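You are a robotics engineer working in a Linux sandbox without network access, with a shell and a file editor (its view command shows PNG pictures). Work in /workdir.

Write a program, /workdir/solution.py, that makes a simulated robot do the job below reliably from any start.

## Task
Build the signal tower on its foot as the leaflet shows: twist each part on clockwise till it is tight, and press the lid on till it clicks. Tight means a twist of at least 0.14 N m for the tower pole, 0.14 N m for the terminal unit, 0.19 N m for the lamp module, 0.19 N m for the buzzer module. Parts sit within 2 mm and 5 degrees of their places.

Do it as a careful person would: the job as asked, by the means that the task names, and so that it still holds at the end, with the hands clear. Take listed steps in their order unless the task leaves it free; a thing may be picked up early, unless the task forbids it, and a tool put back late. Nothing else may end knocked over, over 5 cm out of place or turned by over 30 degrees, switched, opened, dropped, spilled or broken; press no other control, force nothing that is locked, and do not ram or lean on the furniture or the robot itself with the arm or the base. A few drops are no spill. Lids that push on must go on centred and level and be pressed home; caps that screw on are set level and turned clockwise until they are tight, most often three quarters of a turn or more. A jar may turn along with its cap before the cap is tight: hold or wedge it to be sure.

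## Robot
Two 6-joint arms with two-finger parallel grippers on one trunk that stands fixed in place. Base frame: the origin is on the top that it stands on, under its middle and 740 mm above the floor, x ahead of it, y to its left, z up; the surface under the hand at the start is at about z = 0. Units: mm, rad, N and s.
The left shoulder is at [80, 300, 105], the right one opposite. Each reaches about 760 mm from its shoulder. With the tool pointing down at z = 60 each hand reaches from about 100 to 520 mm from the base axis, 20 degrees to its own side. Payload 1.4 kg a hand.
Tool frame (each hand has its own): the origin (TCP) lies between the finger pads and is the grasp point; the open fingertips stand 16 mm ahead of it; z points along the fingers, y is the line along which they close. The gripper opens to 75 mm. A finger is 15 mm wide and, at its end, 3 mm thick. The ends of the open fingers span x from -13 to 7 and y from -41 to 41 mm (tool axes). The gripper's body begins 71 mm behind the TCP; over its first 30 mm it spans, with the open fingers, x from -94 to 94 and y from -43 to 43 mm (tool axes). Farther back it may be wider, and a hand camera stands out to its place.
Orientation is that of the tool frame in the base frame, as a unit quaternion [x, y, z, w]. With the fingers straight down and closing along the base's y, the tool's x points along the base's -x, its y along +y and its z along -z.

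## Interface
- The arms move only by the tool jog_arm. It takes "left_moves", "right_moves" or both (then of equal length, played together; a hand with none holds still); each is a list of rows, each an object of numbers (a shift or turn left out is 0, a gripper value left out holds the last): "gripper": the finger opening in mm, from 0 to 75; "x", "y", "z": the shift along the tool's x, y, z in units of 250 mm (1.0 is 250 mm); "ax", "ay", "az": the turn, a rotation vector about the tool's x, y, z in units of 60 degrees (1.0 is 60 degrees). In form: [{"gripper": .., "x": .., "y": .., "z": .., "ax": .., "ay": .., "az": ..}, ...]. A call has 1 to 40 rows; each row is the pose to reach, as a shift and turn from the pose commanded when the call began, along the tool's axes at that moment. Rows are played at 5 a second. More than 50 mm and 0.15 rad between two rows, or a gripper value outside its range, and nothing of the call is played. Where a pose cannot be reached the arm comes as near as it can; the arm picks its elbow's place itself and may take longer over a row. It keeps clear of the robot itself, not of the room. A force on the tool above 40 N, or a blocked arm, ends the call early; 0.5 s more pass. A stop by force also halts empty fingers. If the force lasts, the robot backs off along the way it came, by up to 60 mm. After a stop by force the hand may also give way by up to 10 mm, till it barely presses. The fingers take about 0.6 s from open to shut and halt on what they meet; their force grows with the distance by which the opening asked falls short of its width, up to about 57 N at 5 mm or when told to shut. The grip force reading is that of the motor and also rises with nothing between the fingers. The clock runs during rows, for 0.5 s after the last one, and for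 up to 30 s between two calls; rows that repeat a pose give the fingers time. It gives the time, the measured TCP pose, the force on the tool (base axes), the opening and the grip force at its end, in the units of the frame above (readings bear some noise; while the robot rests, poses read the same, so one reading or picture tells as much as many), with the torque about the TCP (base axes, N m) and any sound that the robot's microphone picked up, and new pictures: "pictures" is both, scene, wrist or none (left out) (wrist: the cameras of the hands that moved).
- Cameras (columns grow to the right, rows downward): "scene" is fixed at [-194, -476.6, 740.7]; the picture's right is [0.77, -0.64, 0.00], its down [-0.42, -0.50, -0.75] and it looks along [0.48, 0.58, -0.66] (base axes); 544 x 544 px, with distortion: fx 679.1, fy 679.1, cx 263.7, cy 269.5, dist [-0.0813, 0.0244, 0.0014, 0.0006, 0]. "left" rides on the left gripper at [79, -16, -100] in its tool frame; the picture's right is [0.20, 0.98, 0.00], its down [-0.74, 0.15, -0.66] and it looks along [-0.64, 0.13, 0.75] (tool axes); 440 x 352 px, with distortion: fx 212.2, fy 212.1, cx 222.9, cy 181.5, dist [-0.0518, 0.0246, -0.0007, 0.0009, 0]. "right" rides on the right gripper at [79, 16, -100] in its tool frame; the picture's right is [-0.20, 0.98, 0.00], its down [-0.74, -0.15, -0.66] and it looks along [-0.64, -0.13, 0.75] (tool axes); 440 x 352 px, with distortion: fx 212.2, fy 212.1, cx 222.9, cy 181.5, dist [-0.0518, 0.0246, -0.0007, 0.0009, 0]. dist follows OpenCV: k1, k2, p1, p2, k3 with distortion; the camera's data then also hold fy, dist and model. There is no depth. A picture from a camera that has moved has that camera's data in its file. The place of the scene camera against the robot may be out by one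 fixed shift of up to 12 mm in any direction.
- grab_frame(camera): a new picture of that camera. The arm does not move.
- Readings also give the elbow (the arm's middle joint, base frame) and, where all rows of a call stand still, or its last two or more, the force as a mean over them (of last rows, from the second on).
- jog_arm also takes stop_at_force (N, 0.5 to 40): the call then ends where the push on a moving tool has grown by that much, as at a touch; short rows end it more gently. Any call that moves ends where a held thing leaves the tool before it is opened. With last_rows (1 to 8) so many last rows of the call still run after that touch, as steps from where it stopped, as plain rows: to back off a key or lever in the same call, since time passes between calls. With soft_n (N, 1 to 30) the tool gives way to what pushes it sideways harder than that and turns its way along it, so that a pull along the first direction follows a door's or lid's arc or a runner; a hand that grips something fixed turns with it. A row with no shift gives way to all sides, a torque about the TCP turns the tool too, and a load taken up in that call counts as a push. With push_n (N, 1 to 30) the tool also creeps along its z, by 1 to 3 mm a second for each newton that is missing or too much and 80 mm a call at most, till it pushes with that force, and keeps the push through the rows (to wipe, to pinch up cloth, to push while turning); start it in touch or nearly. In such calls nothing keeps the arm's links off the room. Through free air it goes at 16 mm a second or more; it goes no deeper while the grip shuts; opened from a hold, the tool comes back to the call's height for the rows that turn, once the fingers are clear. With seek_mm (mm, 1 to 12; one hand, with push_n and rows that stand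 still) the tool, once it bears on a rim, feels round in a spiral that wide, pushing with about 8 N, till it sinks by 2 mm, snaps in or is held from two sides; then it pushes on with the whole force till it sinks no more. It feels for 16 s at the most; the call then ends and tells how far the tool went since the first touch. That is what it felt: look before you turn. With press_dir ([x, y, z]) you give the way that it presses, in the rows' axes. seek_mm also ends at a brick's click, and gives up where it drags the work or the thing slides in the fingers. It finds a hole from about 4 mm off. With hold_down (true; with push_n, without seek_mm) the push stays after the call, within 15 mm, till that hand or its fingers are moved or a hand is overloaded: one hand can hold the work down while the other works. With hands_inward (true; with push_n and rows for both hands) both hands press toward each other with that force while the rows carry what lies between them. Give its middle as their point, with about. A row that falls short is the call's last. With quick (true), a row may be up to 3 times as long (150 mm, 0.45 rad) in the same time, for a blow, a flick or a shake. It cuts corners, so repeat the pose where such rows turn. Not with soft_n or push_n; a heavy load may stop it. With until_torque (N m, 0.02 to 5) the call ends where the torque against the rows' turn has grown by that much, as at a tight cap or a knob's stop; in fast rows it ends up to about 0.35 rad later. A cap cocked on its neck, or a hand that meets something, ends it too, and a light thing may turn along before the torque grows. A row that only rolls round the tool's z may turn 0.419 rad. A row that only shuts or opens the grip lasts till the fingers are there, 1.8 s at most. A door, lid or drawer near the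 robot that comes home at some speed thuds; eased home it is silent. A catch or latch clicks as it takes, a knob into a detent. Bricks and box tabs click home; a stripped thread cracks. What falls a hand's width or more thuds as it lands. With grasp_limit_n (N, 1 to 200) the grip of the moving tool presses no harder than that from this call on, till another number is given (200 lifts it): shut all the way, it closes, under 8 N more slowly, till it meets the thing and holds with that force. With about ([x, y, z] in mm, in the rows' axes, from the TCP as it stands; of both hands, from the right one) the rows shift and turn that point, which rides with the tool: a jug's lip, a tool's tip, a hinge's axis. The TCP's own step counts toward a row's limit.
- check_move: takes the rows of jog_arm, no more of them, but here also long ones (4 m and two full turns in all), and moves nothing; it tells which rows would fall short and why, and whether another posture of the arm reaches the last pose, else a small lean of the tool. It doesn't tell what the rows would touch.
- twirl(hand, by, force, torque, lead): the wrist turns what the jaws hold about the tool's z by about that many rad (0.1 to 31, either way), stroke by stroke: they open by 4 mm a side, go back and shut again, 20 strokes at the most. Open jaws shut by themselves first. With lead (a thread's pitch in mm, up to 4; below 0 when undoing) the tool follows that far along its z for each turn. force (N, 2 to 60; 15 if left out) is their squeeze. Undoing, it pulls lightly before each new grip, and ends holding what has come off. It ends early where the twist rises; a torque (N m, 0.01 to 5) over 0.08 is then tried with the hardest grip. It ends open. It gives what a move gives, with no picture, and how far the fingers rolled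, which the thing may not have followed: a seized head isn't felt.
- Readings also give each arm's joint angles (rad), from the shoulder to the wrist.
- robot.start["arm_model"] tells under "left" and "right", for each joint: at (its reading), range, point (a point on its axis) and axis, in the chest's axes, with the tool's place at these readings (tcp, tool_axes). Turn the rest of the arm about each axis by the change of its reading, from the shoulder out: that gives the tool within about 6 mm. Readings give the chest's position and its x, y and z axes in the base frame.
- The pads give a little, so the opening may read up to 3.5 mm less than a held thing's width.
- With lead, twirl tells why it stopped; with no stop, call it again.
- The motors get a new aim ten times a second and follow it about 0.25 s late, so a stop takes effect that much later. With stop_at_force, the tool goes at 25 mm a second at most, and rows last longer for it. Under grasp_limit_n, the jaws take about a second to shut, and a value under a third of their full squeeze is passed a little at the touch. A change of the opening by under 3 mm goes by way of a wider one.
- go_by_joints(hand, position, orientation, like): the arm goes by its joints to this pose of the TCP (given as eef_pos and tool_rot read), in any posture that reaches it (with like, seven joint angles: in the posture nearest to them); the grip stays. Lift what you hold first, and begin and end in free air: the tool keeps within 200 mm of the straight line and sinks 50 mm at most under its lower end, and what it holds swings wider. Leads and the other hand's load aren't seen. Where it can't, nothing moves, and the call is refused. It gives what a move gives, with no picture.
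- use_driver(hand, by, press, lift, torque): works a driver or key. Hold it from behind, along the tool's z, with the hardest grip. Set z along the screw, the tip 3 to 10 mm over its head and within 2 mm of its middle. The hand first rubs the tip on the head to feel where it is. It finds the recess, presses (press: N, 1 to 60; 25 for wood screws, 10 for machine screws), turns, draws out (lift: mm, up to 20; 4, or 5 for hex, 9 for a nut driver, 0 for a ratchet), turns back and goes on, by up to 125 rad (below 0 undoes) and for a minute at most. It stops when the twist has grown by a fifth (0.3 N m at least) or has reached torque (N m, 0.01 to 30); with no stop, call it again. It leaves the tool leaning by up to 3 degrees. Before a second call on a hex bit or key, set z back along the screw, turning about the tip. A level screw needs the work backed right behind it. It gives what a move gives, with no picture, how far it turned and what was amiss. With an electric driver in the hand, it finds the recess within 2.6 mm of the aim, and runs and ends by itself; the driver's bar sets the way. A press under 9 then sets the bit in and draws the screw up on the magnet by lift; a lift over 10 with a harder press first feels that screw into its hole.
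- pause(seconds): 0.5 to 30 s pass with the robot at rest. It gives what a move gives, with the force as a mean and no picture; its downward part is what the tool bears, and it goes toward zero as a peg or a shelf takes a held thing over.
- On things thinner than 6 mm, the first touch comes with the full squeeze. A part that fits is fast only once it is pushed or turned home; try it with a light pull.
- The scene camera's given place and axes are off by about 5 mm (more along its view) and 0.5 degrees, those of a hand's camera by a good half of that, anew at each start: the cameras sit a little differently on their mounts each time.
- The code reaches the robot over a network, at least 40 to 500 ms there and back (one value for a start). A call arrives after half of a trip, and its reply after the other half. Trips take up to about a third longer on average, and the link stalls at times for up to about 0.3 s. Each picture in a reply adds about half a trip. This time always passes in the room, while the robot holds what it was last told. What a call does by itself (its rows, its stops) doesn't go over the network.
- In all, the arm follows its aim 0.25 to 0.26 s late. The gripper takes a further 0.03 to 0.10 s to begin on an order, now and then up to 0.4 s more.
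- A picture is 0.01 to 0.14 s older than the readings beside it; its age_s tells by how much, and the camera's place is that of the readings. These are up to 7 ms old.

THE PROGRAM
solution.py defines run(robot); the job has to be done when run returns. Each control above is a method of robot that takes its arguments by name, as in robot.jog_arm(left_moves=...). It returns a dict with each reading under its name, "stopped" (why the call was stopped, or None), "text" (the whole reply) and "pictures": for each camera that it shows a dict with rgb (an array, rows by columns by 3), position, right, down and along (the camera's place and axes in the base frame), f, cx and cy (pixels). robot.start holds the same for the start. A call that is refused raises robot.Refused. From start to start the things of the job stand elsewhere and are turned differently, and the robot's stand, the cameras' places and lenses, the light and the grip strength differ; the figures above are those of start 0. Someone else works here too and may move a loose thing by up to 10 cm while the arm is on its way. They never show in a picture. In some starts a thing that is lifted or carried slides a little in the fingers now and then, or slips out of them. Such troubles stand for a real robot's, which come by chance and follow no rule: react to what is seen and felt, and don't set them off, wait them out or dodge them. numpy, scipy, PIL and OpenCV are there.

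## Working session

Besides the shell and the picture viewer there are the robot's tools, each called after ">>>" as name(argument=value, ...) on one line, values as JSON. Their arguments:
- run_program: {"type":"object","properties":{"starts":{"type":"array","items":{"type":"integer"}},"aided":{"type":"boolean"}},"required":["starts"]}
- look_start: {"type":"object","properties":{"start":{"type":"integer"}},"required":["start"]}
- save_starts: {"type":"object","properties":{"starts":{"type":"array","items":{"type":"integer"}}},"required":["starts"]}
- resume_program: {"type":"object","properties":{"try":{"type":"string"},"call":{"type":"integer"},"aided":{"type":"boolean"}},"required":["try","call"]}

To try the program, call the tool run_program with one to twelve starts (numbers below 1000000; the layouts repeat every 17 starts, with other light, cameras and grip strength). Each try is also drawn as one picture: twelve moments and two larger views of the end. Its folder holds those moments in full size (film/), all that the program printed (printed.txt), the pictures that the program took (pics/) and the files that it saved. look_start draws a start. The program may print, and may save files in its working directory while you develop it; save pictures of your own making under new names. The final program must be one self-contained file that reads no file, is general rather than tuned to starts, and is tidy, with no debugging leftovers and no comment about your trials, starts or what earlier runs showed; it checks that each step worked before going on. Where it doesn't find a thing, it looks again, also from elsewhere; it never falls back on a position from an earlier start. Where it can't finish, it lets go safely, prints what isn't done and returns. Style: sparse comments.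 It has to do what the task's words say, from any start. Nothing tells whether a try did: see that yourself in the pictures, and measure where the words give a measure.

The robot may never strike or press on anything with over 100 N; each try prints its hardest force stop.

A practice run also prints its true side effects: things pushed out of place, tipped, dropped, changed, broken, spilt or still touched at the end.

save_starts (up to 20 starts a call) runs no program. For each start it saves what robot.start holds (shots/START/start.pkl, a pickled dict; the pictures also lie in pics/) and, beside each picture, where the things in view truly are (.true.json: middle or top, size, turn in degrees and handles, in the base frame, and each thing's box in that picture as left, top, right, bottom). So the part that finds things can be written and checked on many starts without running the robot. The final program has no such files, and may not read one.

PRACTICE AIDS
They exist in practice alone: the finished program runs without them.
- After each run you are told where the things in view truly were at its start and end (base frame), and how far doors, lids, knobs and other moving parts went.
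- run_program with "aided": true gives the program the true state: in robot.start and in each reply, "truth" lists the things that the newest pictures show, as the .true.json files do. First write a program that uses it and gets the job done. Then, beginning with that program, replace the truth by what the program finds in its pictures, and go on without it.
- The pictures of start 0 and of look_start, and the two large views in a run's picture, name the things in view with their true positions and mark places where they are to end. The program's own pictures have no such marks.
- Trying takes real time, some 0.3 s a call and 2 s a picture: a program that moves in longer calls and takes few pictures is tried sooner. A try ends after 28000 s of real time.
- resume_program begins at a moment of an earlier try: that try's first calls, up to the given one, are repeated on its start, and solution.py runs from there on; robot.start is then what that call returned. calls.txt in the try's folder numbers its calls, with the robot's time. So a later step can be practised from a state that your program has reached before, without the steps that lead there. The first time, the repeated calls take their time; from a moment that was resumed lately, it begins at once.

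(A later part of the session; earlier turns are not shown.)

```bash
cd /workdir; wc dev/src/*.py; cat dev/src/1_arm.py dev/src/2_see.py
```

```text
  234  1411 10666 dev/src/1_arm.py
  335  2503 18538 dev/src/2_see.py
  254  1660 14356 dev/src/3_table.py
  561  3303 29271 dev/src/4_job.py
 1384  8877 72831 total
"""Builds the signal tower: finds the parts with the hand cameras, sets each on, and twists or presses it home."""
from collections import namedtuple

import cv2
import numpy as np
from scipy import ndimage
from scipy.spatial.distance import cdist
from scipy.spatial.transform import Rotation

UP = np.array([0., 0., 1.])


class Mishap(Exception):
    """A step did not work out."""


def rot(axis, angle):
    angle = np.asarray(angle, float)
    i, j = (axis + 1) % 3, (axis + 2) % 3
    R = np.zeros(angle.shape + (3, 3))
    R[..., axis, axis] = 1
    R[..., i, i] = R[..., j, j] = np.cos(angle)
    R[..., j, i], R[..., i, j] = np.sin(angle), -np.sin(angle)
    return R


def turn(vector):
    return Rotation.from_rotvec(vector).as_matrix()


def log_turn(R):
    return Rotation.from_matrix(R).as_rotvec()


def norm(v):
    return np.linalg.norm(v, axis=-1)


def unit(v):
    return v / (norm(v)[..., None] + 1e-12)


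def wrap(angle):
    return (angle + np.pi) % (2 * np.pi) - np.pi


def ramp(x, zero, one):
    return np.clip((x - zero) / (one - zero), 0, 1)


def frame_about(axis, near=(1e-4, 1, 0)):
    """Axes, as rows, whose z is the given direction and whose y is near the other one."""
    y = unit(np.cross(axis, np.cross(near, axis)))
    return np.array([np.cross(y, axis), y, axis])


# ---- The arms ----

# Links of the stretched-up arm, ending at shoulder, elbow, wrist pitch, wrist centre and TCP.
LINKS = np.array([[20, 0, 105], [0, 0, 264], [-60, 0, 245], [0, 0, 74], [44, 0, 166.3]])
JOINT_AXES = (2, 1, 1, 1, 0, 2)
LOWER = np.array([-2.55, -1.53, .46, -1.53, -1.53, -2.05])
UPPER = np.array([2.55, 2.05, 3.05, 1.53, 1.53, 2.05])
SAG = np.array([0, .24, .2, .3, 1., 0]) * 1e-4
# A moving joint trails its command by DROOP plus or minus FRICTION.
FRICTION = np.array([7.5, 14.5, 16, 14, 13, 11.5]) * 1e-3
DROOP = np.array([0, -1.5, -3.3, -.7, 0, 0]) * 1e-3
# Balls (x, y, z, radius) that cover the hand, in tool axes.
FINGER_BALLS = np.array([[-3, 1.5, 9, 9], [-8, 4, -8, 13], [-14, 7, -32, 19], [-12, 10, -55, 17], [-45, 10, -48, 19],
                         [-75, 10, -58, 16], [-97, 10, -62, 11]])
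BODY_BALLS = np.array([[-20, 22, -80, 28], [-20, -22, -80, 28], [-68, 22, -80, 28], [-68, -22, -80, 28], [-44, 0, -110, 32],
                       [-44, 0, -160, 34], [20, 8, -118, 8], [52, 12, -115, 8], [88, 17, -110, 18]])
FULL_GRIP = 200


def forward(q):
    """Joint frames and link ends, seen from the arm's base."""
    frames = [rot(2, q[..., 0])]
    for i in range(1, 6):
        frames.append(frames[-1] @ rot(JOINT_AXES[i], q[..., i]))
    return frames, np.cumsum([frames[i] @ link for i, link in zip((0, 1, 2, 3, 5), LINKS)], 0)


def inverse(p, R):
    wrist = p - R @ LINKS[4]
    swing = np.arctan2(wrist[..., 1], wrist[..., 0])
    M = rot(2, -swing) @ R
    pitch = np.arctan2(M[..., 0, 2], M[..., 2, 2]) % (2 * np.pi)
    out = norm(wrist[..., :2]) - LINKS[0, 0] - LINKS[3, 2] * np.sin(pitch)
    up = wrist[..., 2] - LINKS[0, 2] - LINKS[3, 2] * np.cos(pitch)
    a, b = norm(LINKS[1:3])
    bend = np.arccos(np.clip((out ** 2 + up ** 2 - a * a - b * b) / (2 * a * b), -1, 1))
    shoulder = np.arctan2(out, up) - np.arctan2(b * np.sin(bend), a + b * np.cos(bend))
    elbow = bend - np.arctan2(LINKS[2, 0], LINKS[2, 2])
    return np.stack([swing, shoulder, elbow, pitch - shoulder - elbow,
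                     -np.arcsin(np.clip(M[..., 1, 2], -1, 1)), np.arctan2(M[..., 1, 0], M[..., 1, 1])], -1)


def sag(q):
    frames, ends = forward(q)
    weight = ends[4] - frames[5] @ [45, 0, 90]
    return SAG * np.stack([(np.cross(UP, weight - ends[np.clip(i - 1, 0, 3)]) * frames[i][..., k]).sum(-1)
                           for i, k in enumerate(JOINT_AXES)], -1)


def subdivide(path, pace):
    """Splits a path of joint angles into rows of at most pace times 45 mm and 0.14 rad."""
    rows = [path[0]]
    for a, b in zip(path, path[1:]):
        frames, ends = forward(np.linspace(a, b, 9))
        turns = log_turn(frames[5][:-1].transpose(0, 2, 1) @ frames[5][1:])
        size = 8 * max(norm(np.diff(ends[4], axis=0)).max() / 45, norm(turns).max() / .14, abs(b - a).max() / 2)
        rows.extend(np.linspace(a, b, int(size / pace) + 2)[1:])
    return np.array(rows)


class Arm:
    def __init__(self, robot, side):
        self.robot, self.side = robot, side
        self.base = np.r_[np.add(robot.start['arm_model'][side]['point'][0], robot.start['chest position'])[:2], 0]
        self.inward = -np.sign(self.base[1])
        self.error = np.zeros(18)
        self.other = self.aim = self.held = self.table_colour = None
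        self.heard, self.barred = '', []
        self.read(robot.start)
        frames, ends = forward(self.q)
        data = robot.start['pictures'][side]
        self.mount = ((data['position'] - self.base - ends[4]) @ frames[5],
                      turn(log_turn(frames[5].T @ np.array([data['right'], data['down'], data['along']]).T)))

    def read(self, reply):
        self.reply = reply
        self.q = inverse(reply[self.side + '_eef_pos'] - self.base, Rotation.from_quat(reply[self.side + '_tool_rot']).as_matrix())
        self.gap = reply[self.side + '_finger_gap']
        self.torque = reply[self.side + '_torque'][2]
        self.heard += str(reply.get('heard', ''))

    def tool(self, q, error=None):
        """Where the tool truly is at these joint readings."""
        e = self.error if error is None else error
        frames, ends = forward(q + sag(q) + e[..., :6])
        lean = turn(e[..., 6:9])
        return (lean @ ends[4][..., None])[..., 0] + self.base + e[..., 9:12], lean @ frames[5]

    def camera(self, q, error=None):
        e = self.error if error is None else error
        p, R = self.tool(q, e)
        return p + (R @ (self.mount[0] + e[..., 15:])[..., None])[..., 0], R @ turn(e[..., 12:15]) @ self.mount[1]

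    def joints(self, p, R):
        lean = turn(self.error[6:9])
        q = inverse((p - self.base - self.error[9:12]) @ lean, lean.T @ R) - self.error[:6]
        return q - sag(q)

    def posture(self, reach, swing, height, heading, tilt):
        """Joint angles for a TCP given around the base; swing and heading count toward the other arm."""
        p = self.base + rot(2, swing * self.inward)[..., 0] * np.asarray(reach)[..., None] + np.multiply.outer(height, UP)
        return self.joints(p, rot(2, heading * self.inward) @ rot(1, np.pi - tilt))

    def holding(self, grip, thing, spin, lift=0.):
        """Joint angles that bring a grip (a thing in tool axes) to this thing, spun about its axis and lifted."""
        across = [0, 1, 0] if abs(thing.axis[2]) > .5 else np.cross(UP, thing.axis)
        R = frame_about(thing.axis, across).T @ rot(2, spin) @ frame_about(grip.axis)
        p = thing.origin + np.multiply.outer(lift, UP) - R @ grip.origin
        return self.joints(p, np.broadcast_to(R, p.shape + (3,)))

    def balls(self, q, gap, load=None):
        """Centres and radii of balls over the hand, its load and, as the last seven, the arm's links."""
        finger = FINGER_BALLS + [0, gap / 2, 0, 0]
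        hand = np.r_[finger, finger * [1, -1, 1, 1], BODY_BALLS * [1, self.inward, 1, 1]]
        if load:
            hand = np.r_[hand, [[*load.middle, load.bulk]]]
        p, R = self.tool(q)
        frames, ends = forward(q + self.error[:6])
        forearm = [ends[1] + frames[2] @ [-60, 0, z] for z in (50, 115, 180)]
        links = np.stack([ends[3] - 68 * frames[3][..., 0], ends[2], *forearm, ends[1], (ends[0] + 2 * ends[1]) / 3], -2)
        centres = np.concatenate([p[..., None, :] + hand[:, :3] @ np.swapaxes(R, -1, -2), links + self.base], -2)
        return centres, np.r_[hand[:, 3], 42, 45, 35, 35, 35, 45, 40]

    def play(self, path, fingers=None, **options):
        """Commands these joint angles in turn (None stands still); tells whether a stop on torque ended it."""
        if self.aim is None:
            frames, ends = forward(self.q)
            self.aim = self.q
            self.read(self.robot.go_by_joints(hand=self.side, position=(ends[4] + self.base).tolist(),
                                              orientation=Rotation.from_matrix(frames[5]).as_quat().tolist(),
                                              like=list(map(float, self.reply[self.side + '_joint angles']))))
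        path = subdivide(np.array([self.aim, *(self.aim if q is None else np.clip(q, LOWER, UPPER) for q in path)]), 1)
        for first in range(0, len(path) - 1, 40):
            frames, ends = forward(path[first:first + 41])
            R, p = frames[5], ends[4]
            steps = np.c_[(p[1:] - p[0]) @ R[0] / 250, log_turn(R[0].T @ R[1:]) / np.radians(60)]
            rows = [dict(zip(('x', 'y', 'z', 'ax', 'ay', 'az'), step)) for step in steps.tolist()]
            if fingers is not None:
                rows[0]['gripper'] = float(fingers)
            self.aim = None
            self.read(self.robot.jog_arm(**{self.side + '_moves': rows}, **options))
            stop = self.reply['stopped']
            if stop and 'torque grew' in stop:
                return True
            if stop or 'out of reach' in self.reply['text']:
                if 'held thing' not in str(stop):
                    self.barred.append(self.q)
                raise Mishap(stop or 'the arm fell short')
        self.aim = path[-1]
        return False

    def move(self, waypoints, pace=.7, **options):
        """Follows the waypoints, leading each joint by its friction."""
        path = subdivide(np.r_[[self.q], waypoints], pace)
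        path = path[1:] + DROOP + .85 * FRICTION * np.clip(np.diff(path, axis=0) / .001, -1, 1)
        return self.play([*path, path[-1]], **options)

    def reach(self, q, tolerance=.7):
        """Moves to a posture close by and creeps on until the readings agree with it."""
        self.move([q], .4)
        for _ in range(6):
            (p, R), (p_wanted, R_wanted) = self.tool(self.q), self.tool(q)
            if norm((p - p_wanted) * [1, 1, .5]) < tolerance and norm(log_turn(R @ R_wanted.T)[:2]) < .012 * tolerance:
                return
            error = q - self.q
            pulling = (self.aim - self.q - DROOP) * error > 0
            aim = np.where(pulling, self.aim + .8 * error, q + DROOP + .75 * FRICTION * np.sign(error))
            aim = np.clip(aim, q + DROOP - 2 * FRICTION, q + DROOP + 2 * FRICTION)
            self.play([np.where(abs(error) < .001, self.aim, aim)] * 2)

    def grip(self, width, force=FULL_GRIP):
        self.play([None] * 3, width, grasp_limit_n=force)

    def look(self):
        self.play([None], pictures='wrist')
        return Picture(self, self.reply['pictures'][self.side])


# ---- The things and how they look ----

def lamp(colour):
    return [(24.8, .3, 5.5, 'dark'), (24.7, 5.5, 33.5, colour), (24.7, 33.5, 35.2, 'dark'), (19.9, 35.9, 40.7, 'dark')]


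# Every thing is a stack of cylinders: radius, bottom, top, material.
SHAPES = {
    'foot': [(36, 0, 3.1, 'dark'), (16, 3.1, 13.8, None), (8.7, 13.8, 22.4, 'steel')],
    'pole': [(12.3, .2, 50, 'mirror'), (8.45, 50.3, 58.9, 'steel')],
    'terminal unit': [(17.2, 0, 16.6, 'dark'), (25, 16.6, 35.6, 'dark'), (20.2, 36.1, 41.5, 'dark')],
    'green lamp': lamp('green'),
    'amber lamp': lamp('amber'),
    'red lamp': lamp('red'),
    'buzzer': [(25, .1, 35.4, 'steel'), (20.2, 36.1, 41.2, 'grey')],
    'lid': [(24.9, 0, 11.5, 'dark'), (17, 11.5, 14.5, None)],
}
# What gives a thing away, in the order of the search: material, height, distance from the axis and size of the patch.
CUES = {
    'green lamp': ('green', 19, 25, 30),
    'amber lamp': ('amber', 19, 25, 30),
    'red lamp': ('red', 19, 25, 30),
    'foot': ('sheen', 3, 0, 70),
    'lid': ('sheen', 10, 0, 50),
    'buzzer': ('grey', 38, 0, 45),
    'terminal unit': ('sheen', 34, 0, 50),
    'pole': ('grey', 55, 0, 18),
}
FALLEN_CUE = ('any', 15, 0, 40)
MATERIALS = ('dark', 'sheen', 'green', 'amber', 'red', 'grey', 'steel', 'mirror', 'any', 'table')
HAND_SHADOW = 200
FINGER = np.array([[7, 0, 16], [-13, 0, 16], [7, 3, 16], [-13, 3, 16], [5, 0, -57], [5, 20, -57], [-105, 0, -62], [-105, 20, -62]])
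GRID = np.stack(np.meshgrid(np.arange(-80, 640, 3.), np.arange(-620, 620, 3.), [0], indexing='ij'), -1)[:, :, 0]


def likeness(colour):
    """How much log colours, taken relative to the table's, look like each material."""
    r, g, b = np.moveaxis(colour, -1, 0)
    light = (r + g + b) / 3
    plain = ramp(abs(r - g + .08), .4, .2)
    dark = plain * ramp(light, -.3, -.65)
    grey = plain * ramp(b - r, .06, .18) * ramp(b - r, .9, .6) * ramp(light, -1., -.6)
    table = ramp(abs(b - r), .15, .08) * ramp(abs(r - g), .1, .05) * ramp(light, -1., -.7)
    return np.stack([dark, np.maximum(dark, .8 * grey),
                     ramp(g - r, .15, .4) * ramp(g - b, .08, .22),
                     ramp(g - b, .12, .3) * ramp(r - g, .1, .25) * ramp(r - g, .8, .6),
                     ramp(r - g, .2, .45) * ramp(g - b, .18, .08),
                     grey, np.maximum(grey, .4 * plain), plain * ramp(light, -1.3, -.8), 1 - table, table], -1)


class Thing:
    def __init__(self, shape, origin, axis=UP):
        self.shape, self.origin, self.axis = shape, np.array(origin, float), np.array(axis, float)
        self.height = shape[-1][2]
        self.radius = max(ring[0] for ring in shape)
        self.middle = self.origin + self.axis * self.height / 2
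        self.bulk = np.hypot(self.radius, self.height / 2)

    def shifted(self, shift):
        return Thing(self.shape, self.origin + shift, self.axis)

    def headed(self, direction):
        """Turned on the table, so that its axis heads this way."""
        axis = np.r_[unit(direction[:2]) * norm(self.axis[:2]), self.axis[2]]
        return Thing(self.shape, self.middle - axis * self.height / 2, axis)

    def out_of(self, p, R):
        return Thing(self.shape, p + R @ self.origin, R @ self.axis)

    def within(self, p, R):
        return Thing(self.shape, (self.origin - p) @ R, self.axis @ R)

    def solids(self):
        """The shape with rings of about the same radius joined."""
        solids = []
        for r, low, high, _ in self.shape:
            if solids and abs(solids[-1][0] - r) < 6:
                solids[-1] = (max(r, solids[-1][0]), solids[-1][1], high)
            else:
                solids.append((r, low, high))
        return solids

    def distance(self, points):
        z = (points - self.origin) @ self.axis
        out = np.sqrt(np.maximum(((points - self.origin) ** 2).sum(-1) - z ** 2, 0))
        gaps = [(out - r, np.maximum(low - z, z - high)) for r, low, high in self.solids()]
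        return np.min([np.where((a > 0) & (b > 0), np.hypot(a, b), np.maximum(a, b)) for a, b in gaps], 0)

    def rims(self):
        out = rot(2, np.arange(20) * np.pi / 10)[:, 0] @ frame_about(self.axis)
        return [self.origin + np.concatenate([(r + 1.5) * out + z * self.axis for z in (low - 1, high + 1)])
                for r, low, high in self.solids()]

    def hides(self, points, eye):
        start, ray = points - self.origin, eye - points
        z, dz = start @ self.axis, ray @ self.axis + 1e-9
        start, ray = start - np.outer(z, self.axis), ray - np.outer(dz, self.axis)
        r, low, high = np.array([ring[:3] for ring in self.shape], float).T[..., None]
        enter, leave = np.sort(np.clip([(low - z) / dz, (high - z) / dz], 0, 1), 0)
        t = np.clip(-(start * ray).sum(1) / ((ray * ray).sum(1) + 1e-9), enter, leave)
        return ((leave > enter) & (norm(start + t[..., None] * ray) < r)).any(0)

    def outline(self, eye, step):
        """Visible edge points, with their tangents, the way to the inside and its material."""
        front = eye - self.origin
        front -= self.axis * (front @ self.axis)
        distance, front = norm(front) + 1e-9, unit(front)
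        side = np.cross(self.axis, front)
        edges = []
        for r, low, high, material in self.shape:
            if material is None:
                continue
            if material in ('steel', 'grey') and norm(eye - self.middle) < HAND_SHADOW:
                material = 'sheen'
            angle = np.linspace(0, 2 * np.pi, int(2 * np.pi * r / step), endpoint=False)
            graze = np.arccos(min(r / distance, 1))
            heights = np.arange(low + step / 2, high - 1, step)
            for a, z, inward in ((angle, low, 1), (angle, high, -1), (graze, heights, 0), (-graze, heights, 0)):
                a, z = np.broadcast_arrays(a, z)
                out = np.outer(np.cos(a), front) + np.outer(np.sin(a), side)
                edges.append((self.origin + r * out + np.outer(z, self.axis), out,
                              np.cross(self.axis, out) if inward else np.tile(self.axis, (len(a), 1)),
                              inward * self.axis - .3 * out,
                              np.full(len(a), MATERIALS.index('sheen' if material == 'dark' and inward < 0 else material))))
        points, out, tangent, inward, material = map(np.concatenate, zip(*edges))
        seen = ~self.hides(points + .3 * out + .2 * unit(eye - points), eye)
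        return points[seen], tangent[seen], inward[seen], material[seen]


def resting(name, point, axis=UP):
    """A thing on the table with its middle over this point."""
    thing = Thing(SHAPES[name], np.zeros(3), axis)
    depth = max(r * norm(axis[:2]) - z * axis[2] for r, *ends, _ in thing.shape for z in ends)
    return thing.shifted([*(point[:2] - thing.middle[:2]), depth])


def stances(name):
    """The axes with which a fallen thing can come to rest."""
    tilts = {'lid': (), 'terminal unit': (1.19, np.pi / 2)}.get(name, (np.pi / 2,))
    return [UP, -UP] + [rot(2, i * np.pi / 8) @ rot(1, tilt) @ UP for tilt in tilts for i in range(16)]


class Picture:
    def __init__(self, arm, data):
        self.arm, self.q, self.gap, self.lens = arm, arm.q, arm.gap, data
        self.image = data['rgb'].astype(np.float32)
        self.jitter = np.zeros(6)
        self.aim()
        self.blocked = np.zeros(self.image.shape[:2], np.uint8)
        body = [[x, y, z] for x in (-105, 3) for y in (-52, 52) for z in (-65, -90)]
        finger = FINGER + [0, self.gap / 2, 0]
        for solid in (body, finger, finger * [1, -1, 1]):
            self.cover(self.blocked, solid @ self.tool[1].T + self.tool[0])
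        self.blocked = cv2.dilate(self.blocked, np.ones((9, 9), np.uint8))

    def aim(self):
        self.eye, self.axes = self.arm.camera(self.q + self.jitter)
        self.tool = self.arm.tool(self.q + self.jitter)

    def project(self, points):
        X = (points - self.eye) @ self.axes
        x, y = np.moveaxis(np.clip(X[..., :2] / np.maximum(X[..., 2:], 1), -2, 2), -1, 0)
        k1, k2, p1, p2, k3 = self.lens['dist']
        r2 = x * x + y * y
        scale = 1 + r2 * (k1 + r2 * (k2 + r2 * k3))
        return np.stack([self.lens['f'] * (x * scale + 2 * p1 * x * y + p2 * (r2 + 2 * x * x)) + self.lens['cx'],
                         self.lens['fy'] * (y * scale + 2 * p2 * x * y + p1 * (r2 + 2 * y * y)) + self.lens['cy']], -1)

    def cover(self, mask, points):
        if ((points - self.eye) @ self.axes[:, 2]).min() > 10:
            cv2.fillConvexPoly(mask, cv2.convexHull(self.project(points).round().astype(np.int32)), 1)

    def in_view(self, points, covered_by=()):
        covered = np.zeros_like(self.blocked)
        for thing in covered_by:
            for rim in thing.rims():
                self.cover(covered, rim)
        uv = self.project(points)
        size = np.array(self.blocked.shape[::-1])
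        u, v = np.moveaxis(np.clip(uv, 0, size - 1).astype(int), -1, 0)
        local = (points - self.tool[0]) @ self.tool[1]
        between = (abs(local[..., 1]) < self.gap / 2 + 4) & (local[..., 2] > -45) & (norm(local) < 70)
        ahead = (points - self.eye) @ self.axes[:, 2] > 10
        return ahead & ((uv > 4) & (uv < size - 5)).all(-1) & (between | (self.blocked[v, u] == 0)) & (covered[v, u] == 0)

    def sample(self, uv, image=None):
        grid = uv.reshape(len(uv), -1, 2).astype(np.float32)
        image = self.image if image is None else image
        values = cv2.remap(image, grid, None, cv2.INTER_LINEAR, borderMode=cv2.BORDER_REPLICATE)
        return values.reshape(uv.shape[:-1] + image.shape[2:])

    def colour(self, uv):
        return np.log(self.sample(uv) + 12) - self.arm.table_colour

    def edges(self, thing, others=(), step=3.):
        """The outline in view: points, outward normals in the picture, materials, and how complete it is."""
        points, tangent, inward, material = thing.outline(self.eye, step)
        seen = self.in_view(points, [o for o in others if norm(o.middle - self.eye) < norm(thing.middle - self.eye)])
        points, tangent, inward, material = points[seen], tangent[seen], inward[seen], material[seen]
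        uv = self.project(points)
        normal = unit((self.project(points + tangent) - uv) @ rot(2, np.pi / 2)[:2, :2])
        normal *= -np.sign(((self.project(points + inward) - uv) * normal).sum(1))[:, None]
        return points, normal, material, min(1, len(points) / np.clip(len(seen), 30, 600 / step))

    def response(self, uv, normal, material):
        deep, inner, outer, far = (self.colour(uv + d * normal) for d in (-3, -1.2, 1.2, 3))
        step = inner - outer - .4 * (deep - far)
        contrast = norm(step) + 1.5 * norm(np.diff(step, axis=-1))
        fits = np.maximum(*(likeness(c)[..., np.arange(len(material)), material] for c in (inner, deep)))
        return contrast ** 2 / (contrast ** 2 + .03) * fits

    def score(self, thing, others=()):
        points, normal, material, share = self.edges(thing, others)
        return self.response(self.project(points), normal, material).mean() if share > .3 else 0

    def marks(self, name, thing):
        """From -1 to 1: whether what tells a thing's ends apart shows where it should."""
        angles = np.arange(48) * np.pi / 24
        ring, top = rot(2, angles)[:, 0] @ frame_about(thing.axis), thing.origin + thing.height * thing.axis
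        facing = unit(self.eye - thing.middle) @ thing.axis
        if name == 'pole':
            across = unit(np.cross(self.eye - top, thing.axis))
            solid = 1 - likeness(self.colour(self.project(top - 3 * thing.axis + np.outer([-4, 0, 4, -13, 13], across))))[:, -1]
            shown, facing = ramp(solid[:3].mean() - solid[3:].mean(), 0, .6), 1 + min(facing, 0) * 1.3
        elif name == 'lid':
            hollow, rim = (self.colour(self.project(thing.origin + r * ring)).mean(-1) for r in (19, 22.7))
            shown, facing = ramp(np.median(rim - hollow), .08, .18), -facing
        else:
            red, _, blue = self.colour(self.project(top + 12 * ring)).T
            shown = ramp(abs((red - blue) @ np.exp(6j * angles)) / max(facing, .3), 1.4, 3.2)
        return (2 * shown - 1) * ramp(facing, .25, .5) * (name != 'foot') * self.in_view(top + 12 * ring).all()

    def match(self, thing, reach, depth=0., others=(), plane=None, trust=0.):
        """Slides an outline across the line of sight, or in the plane with this normal; gives the best score and place."""
        points, normal, material, share = self.edges(thing, others, 5.)
        if share < .45:
            return 0, thing
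        ray = thing.middle - self.eye
        pixel = norm(ray) / self.lens['f']
        steps = (1.4 * pixel, 1.4 * pixel, norm(ray) * pixel / thing.radius)
        spans = [np.arange(-round(r / s), round(r / s) + 1) * s for r, s in zip((reach, reach, depth), steps)]
        shifts = np.stack(np.meshgrid(*spans), -1).reshape(-1, 3) @ frame_about(unit(ray) if plane is None else plane)
        scores = np.concatenate([self.response(self.project(points + batch[:, None]), normal, material).mean(1)
                                 for batch in np.array_split(shifts, len(shifts) // 1000 + 1)])
        best = (scores * (1 - trust * ramp(norm(shifts), 2, 9))).argmax()
        return scores[best], thing.shifted(shifts[best])

    def measure(self, thing, others=(), shift=3., lean=.03, start=None):
        """Fits the outline to the edges, keeping near the given pose by about this shift and lean."""
        moved = np.zeros(6)
        if start:
            moved, thing = np.r_[start.origin - thing.origin, np.cross(thing.axis, start.axis)], start
        offsets = np.arange(-3.5, 3.6, .5)
        prior = 1 / np.r_[np.full(3, shift), np.full(3, lean), .25] ** 2
        for window in (1.6, 1.2, 1.):
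            points, normal, material, _ = self.edges(thing, others)
            if len(points) < 15:
                return None
            uv = self.project(points)[:, None] + offsets[:, None] * normal[:, None]
            profile = self.sample(uv)
            slope = norm(profile[:, 2:] - profile[:, :-2])
            inside = likeness(self.colour(uv[:, 1:-1] - 1.5 * normal[:, None]))[np.arange(len(uv)), :, material]
            peaks = (slope[:, 1:-1] >= slope[:, 2:]) & (slope[:, 1:-1] > slope[:, :-2])
            merit = peaks * (np.sqrt(slope) * (.1 + inside) * np.exp(-.5 * (offsets[1:-1] / window) ** 2))[:, 1:-1]
            rows, k = np.arange(len(uv)), merit.argmax(1) + 1
            before, peak, after = slope[rows, k - 1], slope[rows, k], slope[rows, k + 1]
            error = offsets[k + 1] + .25 * (after - before) / np.maximum(2 * peak - before - after, 1e-3)
            trust = peaks.any(1) * peak ** 2 / (peak ** 2 + 18 ** 2) * (.1 + inside[rows, k])
            J = np.stack([((self.project(points + d) - self.project(points - d)) * normal).sum(1) / 2 for d in np.eye(3)], 1)
            J = np.c_[J, np.cross(points - thing.origin, J), np.ones(len(J))]
            step = np.zeros(7)
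            for scale in (1.5, .8, .5, .5):
                weight = trust / (1 + ((error - J @ step) / scale) ** 2) ** 2
                weight *= 12 / .3 ** 2 / max(weight.sum(), 25)
                H, g = J.T * weight @ J, J.T * weight @ error
                step = np.linalg.solve(H + np.diag(prior), g - prior * np.r_[moved, 0])
            moved += step[:6]
            thing = Thing(thing.shape, thing.origin + step[:3], turn(step[3:6]) @ thing.axis)
        # The seventh unknown, how far blur swells the outline, is eliminated.
        H[6, 6] += prior[6]
        g = g[:6] - H[:6, 6] * g[6] / H[6, 6]
        H = H[:6, :6] - np.outer(H[:6, 6], H[:6, 6]) / H[6, 6]
        L = np.linalg.cholesky(H + 1e-6 * np.eye(6)).T
        return Sighting(self, thing, L, np.linalg.solve(L.T, g - H @ step[:6]))


class Sighting:
    """What one picture tells of a thing's pose: the fit, and equations for it in the camera's frame."""

    def __init__(self, picture, fitted, equations, target):
        self.picture, self.fitted, self.target = picture, fitted, target
        self.seen = fitted.within(picture.eye, picture.axes)
        self.equations = equations @ np.kron(np.eye(2), picture.axes)

    def residual(self, eye, axes, origin):
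        origin = ((origin - eye)[..., None, :] @ axes)[..., 0, :]
        offset = np.concatenate([origin - self.seen.origin, np.cross(self.seen.axis, UP @ axes)], -1)
        return offset @ self.equations.T - self.target


# Spread of an arm's errors: joint zeros, base turn and shift, camera turn and shift.
ERROR_SPREAD = np.array([.008, .012, .012, .04, .04, .04, .006, .015, .006, 10, 4, 6, .006, .006, .006, 3, 3, 3])
JITTER = .0015


def calibrate(arms, places, sightings):
    """Finds the arms' errors and the places of standing things together, from (name, sighting) pairs."""
    pictures, names = list(dict.fromkeys(s.picture for _, s in sightings)), list(places)
    first_picture = 18 * len(arms)
    first_place = first_picture + 6 * len(pictures)
    spread = np.r_[np.tile(ERROR_SPREAD, len(arms)), np.full(6 * len(pictures), JITTER), np.full(2 * len(names), 200)]
    nudges = np.r_[np.zeros((1, 18)), np.diag(ERROR_SPREAD * .01)]
    for scale in (30, 10, 5, 3, 3):
        x = np.concatenate([a.error for a in arms] + [p.jitter for p in pictures] + [np.zeros(2 * len(names))])
        H, g = np.diag(spread ** -2.), -x * spread ** -2.
        cameras = {p: p.arm.camera(p.q + p.jitter, p.arm.error + nudges) for p in pictures}
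        for name, s in sightings:
            eye, axes = cameras[s.picture]
            r = s.residual(eye, axes, places[name])
            by_arm = (r[1:] - r[0]).T / (ERROR_SPREAD * .01)
            J = np.c_[by_arm, by_arm[:, :6], s.equations[:, :3] @ axes[0].T[:, :2]]
            at = np.r_[18 * arms.index(s.picture.arm) + np.arange(18), first_picture + 6 * pictures.index(s.picture) + np.arange(6),
                       first_place + 2 * names.index(name) + np.arange(2)]
            weight = 1 / (1 + (norm(r[0]) / scale) ** 2)
            H[np.ix_(at, at)] += weight * J.T @ J
            g[at] -= weight * J.T @ r[0]
        step = np.linalg.solve(H, g)
        for arm, d in zip(arms, step[:first_picture].reshape(-1, 18)):
            arm.error = arm.error + d
        for picture, d in zip(pictures, step[first_picture:first_place].reshape(-1, 6)):
            picture.jitter = picture.jitter + d
        for name, d in zip(names, step[first_place:].reshape(-1, 2)):
            places[name] = places[name] + [*d, 0]
```

```bash
cd /workdir; cat dev/src/3_table.py; cat dev/build.py
```

```text
# ---- The table ----

CELL = 6
CELLS = GRID[::2, ::2]
ROBOT_STRIP, TABLE_SIDE = 140, 430
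# The arms refuse to enter these cylinders at their bases: sideways place, radius and height.
KEEP_OUT = [(0, 76, 178), (48, 60, 66), (-48, 60, 66)]
ROOMY, UNSEEN = 28, 1000


def crowding(room):
    """The cost of passing this near to something."""
    return np.exp((14 - np.maximum(room, -10)) / 5)


def distance_field(heights):
    solid = np.arange(0, 460, CELL) < heights[..., None]
    return CELL * (ndimage.distance_transform_edt(~solid) - ndimage.distance_transform_edt(solid)).astype(np.float32)


def look_up(field, points):
    cells = ((points - CELLS[0, 0]) / CELL).round().astype(int)[..., :field.ndim]
    return field[tuple(np.moveaxis(np.clip(cells, 0, np.array(field.shape) - 1), -1, 0))]


class Table:
    """What is known of the table: the loose parts, the tower, and a height map of everything else."""

    def __init__(self, arms):
        self.arms = arms
        self.fixed = [Thing([(45, 0, 90, None)], [0, 0, 0]), Thing([(28, 0, 600, None)], [-15, 0, 0])]
        self.fixed += [Thing([(65, 0, 150, None)], arm.base) for arm in arms]
        self.keep_out = distance_field(np.max([height * (norm(CELLS - arm.base - [0, aside, 0]) < radius)
                                               for arm in arms for aside, radius, height in KEEP_OUT], 0))
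        self.known, self.places, self.sightings, self.doubts = {}, {}, [], []
        self.heights = np.full(CELLS.shape[:2], UNSEEN)
        self.random = np.random.default_rng(0)

    def things(self, but=None):
        return self.fixed + [thing for name, thing in self.known.items() if name != but]

    def calibrate(self, pictures):
        calibrate(self.arms, self.places, self.sightings)
        for picture in pictures:
            picture.aim()

    def learn(self, pictures):
        """From the first pictures: the table's colour, the errors of the arms, the things and the height map."""
        points = GRID[60:150:3, 110:-110:3]
        for arm in self.arms:
            seen = [p.sample(p.project(points))[p.in_view(points)] for p in pictures if p.arm is arm]
            arm.table_colour = np.log(np.median(np.concatenate(seen), 0) + 12)
        for name in CUES:
            if 'lamp' in name:
                self.spot_lamp(pictures, name)
        self.calibrate(pictures)
        self.refine(pictures, 10)
        self.known, self.places = {}, {}
        self.chart(pictures)
        for name in CUES:
            for thing in self.search(pictures, name)[:1]:
                self.known[name], self.places[name] = thing, thing.origin
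                self.chart([], [thing])
        self.refine(pictures, 8)
        self.refine(pictures, 3)
        self.heights[:] = UNSEEN
        self.chart(pictures, self.known.values())

    def candidates(self, pictures, cue, but):
        """Places where the pictures agree on a cue, with the cue's strength."""
        material, height, radius, size = cue
        points = GRID + height * UP
        total, views = np.zeros((2,) + GRID.shape[:2])
        for picture in pictures:
            near = points + radius * unit((picture.eye - points) * [1, 1, 0])
            weight = picture.in_view(near, self.things(but)) * np.minimum(1, 300 / norm(near - picture.eye)) ** 2
            total += weight * likeness(picture.colour(picture.project(near)))[..., MATERIALS.index(material)]
            views += weight
        agreed = total / (views + .2)
        strength = cv2.GaussianBlur(agreed, None, size / 12) - cv2.GaussianBlur(agreed, None, size / 5)
        peaks = (strength == cv2.dilate(strength, np.ones((9, 9)))) & (strength > .03)
        peaks &= (look_up(self.keep_out, GRID) > 12) & (GRID[..., 0] > -10)
        for thing in self.things(but):
            peaks &= norm((GRID - thing.middle)[..., :2]) > thing.radius + 6
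        return sorted(zip(GRID[peaks], strength[peaks]), key=lambda peak: -peak[1])

    def plausible(self, thing):
        """From 0 to 1: a loose thing stands alone in the height map, or has fallen on ground known to be free."""
        ring = thing.middle + rot(2, np.arange(24) * np.pi / 12) @ [thing.radius + 22, 0, 0]
        fallen = thing.axis[2] < .5 and look_up(self.heights, thing.middle) == 0
        return max(fallen, ramp(np.mean((look_up(self.heights, ring) <= 15) | (ring[:, 0] < ROBOT_STRIP)), .4, .9))

    def agreement(self, pictures, thing, but, reach):
        """Slides a thing over the table to where the pictures agree best with its outline; gives score and place."""
        span = np.arange(-reach, reach + 1, 2.)
        shifts = np.stack(np.meshgrid(span, span, [0]), -1).reshape(-1, 3)
        total, views = np.zeros((len(span), len(span))), .15
        for picture in pictures:
            points, normal, material, share = picture.edges(thing, self.things(but), 5.)
            if share > .45:
                weight = share * min(1, 300 / norm(picture.eye - thing.origin)) ** 2
                scores = picture.response(picture.project(points + shifts[:, None]), normal, material).mean(1)
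                total += weight * cv2.dilate(scores.reshape(total.shape), cv2.getStructuringElement(cv2.MORPH_CROSS, (3, 3)))
                views += weight
        total = cv2.GaussianBlur(total, (3, 3), .5) / views
        return total.max(), thing.shifted(shifts[total.argmax()])

    def search(self, pictures, name, fallen=False):
        """The likely poses of a thing, the best first."""
        guesses = [(point, cue, [UP]) for point, cue in self.candidates(pictures, CUES[name], name)[:40]]
        if fallen:
            guesses += [(point, cue, stances(name)) for point, cue in self.candidates(pictures, FALLEN_CUE, name)
                        if self.plausible(resting(name, point, -UP))][:4]
        found = []
        for point, cue, axes in guesses:
            for thing in filter(self.plausible, (resting(name, point, axis) for axis in axes)):
                score, thing = self.agreement(pictures, thing, name, 18 if fallen else 14)
                doubts = sum(doubted == name and norm((place - thing.middle)[:2]) < 25 for doubted, place in self.doubts)
                if min(other.distance(thing.middle) for other in self.things(name)) > 5:
                    found.append((score * self.plausible(thing) * cue ** .5 * .5 ** doubts, thing))
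        found.sort(key=lambda find: -find[0])
        note('search', name, len(found), [(round(float(s), 2), t.origin[:2].round().tolist()) for s, t in found[:3]])
        return [thing for score, thing in found if score > .08]

    def identify(self, pictures, name, poses):
        """Fits each pose to the pictures; gives the one that fits best, or None."""
        others, found = self.things(name), []
        for pose in poses:
            total, views, axes = 0, .15, 1e-3 * pose.axis
            for picture in pictures:
                score, guess = picture.match(pose, 7, others=others)
                for shift in (3, 2):
                    sighting = score and guess and picture.measure(guess, others, shift, .01 + .04 * shift * norm(pose.axis[:2]))
                    guess = sighting and sighting.fitted
                if guess:
                    weight = min(1, 200 / norm(picture.eye - pose.middle)) ** 3
                    total += weight * (picture.score(guess, others) + .1 * picture.marks(name, guess))
                    views, axes = views + weight, axes + weight * guess.axis
            found.append((total / views * self.plausible(pose) ** .5, pose.headed(axes)))
        note('identify', name, [(round(float(s), 2), t.middle.round().tolist(), t.axis.round(1).tolist()) for s, t in sorted(found, key=lambda f: -f[0])[:3]])
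        score, thing = max(found, key=lambda find: find[0], default=(0, None))
        # A pole that stands on the table mirrors it, so its edges are faint.
        return thing if score > .42 or score > .34 and name == 'pole' and thing.origin[2] < 1 else None

    def spot_lamp(self, pictures, name):
        """Lamps show in single pictures, so they can be found before the arms are calibrated."""
        hits = []
        for picture in pictures:
            for point, _ in self.candidates([picture], CUES[name], name)[:2]:
                score, thing = picture.match(Thing(SHAPES[name], point), 10, .25 * norm(point - picture.eye))
                sighting = score > .4 and picture.measure(thing, shift=20, lean=.05)
                if sighting:
                    hits.append((point, score, sighting))
        if hits:
            points, scores, sightings = zip(*hits)
            points = np.array(points)
            near = norm(points - points[:, None]) < 110
            group = near[(near @ scores).argmax()]
            self.places[name] = points[group].mean(0)
            self.sightings += [(name, sighting) for sighting, member in zip(sightings, group) if member]

    def refine(self, pictures, reach):
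        self.known = {name: Thing(SHAPES[name], place) for name, place in self.places.items()}
        self.sightings = []
        for picture in pictures:
            for name, thing in self.known.items():
                score, guess = picture.match(thing, reach, others=self.things(name))
                sighting = score > .25 and picture.measure(guess, self.things(name))
                if sighting:
                    self.sightings.append((name, sighting))
        self.calibrate(pictures)
        self.known = {name: Thing(SHAPES[name], place) for name, place in self.places.items()}

    def chart(self, pictures, loose=()):
        """A point is free if a camera sees bare table through it; so is all above it."""
        for picture in pictures:
            bare = likeness(np.log(picture.image + 12) - picture.arm.table_colour)[..., -1].astype(np.float32)
            bare = cv2.morphologyEx(cv2.blur(bare, (3, 3)), cv2.MORPH_OPEN, np.ones((17, 17)))
            for z in range(0, 200, 15):
                points = CELLS + z * UP
                free = picture.in_view(points) & (picture.sample(picture.project(points), bare) > .5)
                free &= unit(points - picture.eye)[..., 2] < -.25
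                self.heights[free] = np.minimum(self.heights[free], z)
        for thing in loose:
            self.heights[norm((CELLS - thing.middle)[..., :2]) < thing.radius + 14] = 0
        heights, x, y = self.heights.copy(), CELLS[:, 0, 0], CELLS[0, :, 1]
        # Beside the robot the cameras see little: a wall that runs alongside is taken to go on.
        heights[x < ROBOT_STRIP] = (abs(y) > TABLE_SIDE) * heights[x > ROBOT_STRIP].min(0)
        self.field = distance_field(ndimage.grey_opening(heights, 3))

    def distance(self, points, but=None):
        return np.min([look_up(self.field, points)] + [thing.distance(points) for thing in self.things(but)], 0)

    def hidden(self, point, eyes, but=None):
        """From 0 to 1: how much the view of a point from these eyes is in the way of things."""
        return ramp(self.distance(eyes + np.linspace(0, .8, 9)[:, None, None] * (point - eyes), but).min(0), 22, 0)

    def clearance(self, arm, q, gap, but, load, other_q):
        """How far these postures keep from things and the other arm, and how far above the table."""
        centres, radii = arm.balls(q, gap, load)
        as_read = centres + (forward(q)[1][4] + arm.base - arm.tool(q)[0])[:, None]
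        clear = np.minimum(self.distance(centres, but), look_up(self.keep_out, as_read))
        if other_q is not None:
            others, sizes = arm.other.balls(other_q, 75)
            clear = np.minimum(clear, (cdist(centres.reshape(-1, 3), others) - sizes).min(1).reshape(clear.shape) - 20)
        wrist_out = ((centres[:, -6] - arm.base) * rot(2, q[:, 0])[..., 0]).sum(1)
        barred = [120 * norm(q - posture) for posture in arm.barred]
        return np.min([(clear - radii).min(1), wrist_out, *barred], 0), (centres[..., 2] - radii).min(1)

    def room(self, arm, q, gap, but=None, load=None, alone=False):
        """The room at these postures, joint stops included, with the other arm at its rest."""
        room = 200 * (np.minimum(q - LOWER, UPPER - q).min(-1) - .02)
        valid = room > 0
        if valid.any():
            clear, height = self.clearance(arm, q[valid], gap, but, load, None if alone else arm.other.posture(*REST))
            room[valid] = np.min([room[valid], clear, 3 * height], 0)
        return room

    def route(self, arm, goal, gap):
        """Waypoints to a posture, found by bending the direct way until it has room."""
        def room_at(q):
            clear, height = self.clearance(arm, q.reshape(-1, 6), gap, None, arm.held, arm.other.q)
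            return np.minimum(clear, height - 20).reshape(q.shape[:-1])

        ends = np.array([arm.q, goal])
        best, at_ends = np.linspace(*ends, 4), room_at(ends)
        along = np.linspace(0, 1, 14)[:, None, None]
        for spread in (0, .15, .3, .3, .45, .45, .3, .3, .2, .2, .12, .12, .06):
            trials = np.tile(best, (120 if spread else 1, 1, 1))
            noise = self.random.normal(0, spread, (len(trials) - 1, 3, 6))
            trials[1:, 1:3] = np.clip(trials[1:, 1:3] + .7 * (noise[:, :1] + noise[:, 1:]), LOWER + .1, UPPER - .1)
            steps = np.diff(trials, axis=1)
            q = trials[:, None, :-1] + along * steps[:, None]
            room = room_at(q)
            lack = np.maximum(np.minimum(ROOMY, (at_ends + 60 * norm(q[..., None, :] - ends)).min(-1)) - room, 0)
            i = ((norm(steps) * (1 + lack.mean(1) / 10)).sum(1) + lack.max((1, 2)) / 3).argmin()
            best = trials[i]
            if lack[i].max() < 3:
                break
        note('route', spread, room[i].min().round(1), lack[i].max().round(1), at_ends.round(1), norm(steps[i]).sum().round(1), norm(goal - arm.q).round(1))
        if ((lack[i] > 8) & (room[i] < 8)).any():
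            raise Mishap('there is no free way')
        return best[1:]

    def free_spots(self, but, count=8):
        points = GRID[75:170:5, 90:-90:5].reshape(-1, 3)
        merit = np.minimum(self.distance(points + 15 * UP, but), 110) - .1 * norm(points - [260, 0, 0])
        spots = []
        while len(spots) < count and merit.max() > 30:
            spots.append(points[merit.argmax()])
            merit[norm(points - spots[-1]) < 80] = -np.inf
        return spots


import sys,glob,re
src=''.join(open(f).read() for f in sorted(glob.glob('/workdir/dev/src/[0-9]*.py')))
hooks=open('/workdir/dev/hooks.py').read()
open('/workdir/dev/sol.py','w').write(src+hooks)
if sys.argv[1:]==['final']:
    open('/workdir/solution.py','w').write(''.join(l for l in src.splitlines(True) if not l.lstrip().startswith('note(')))
else:
    open('/workdir/solution.py','w').write(src+hooks+''.join(open('/workdir/dev/'+f).read() for f in sys.argv[1:]))
```

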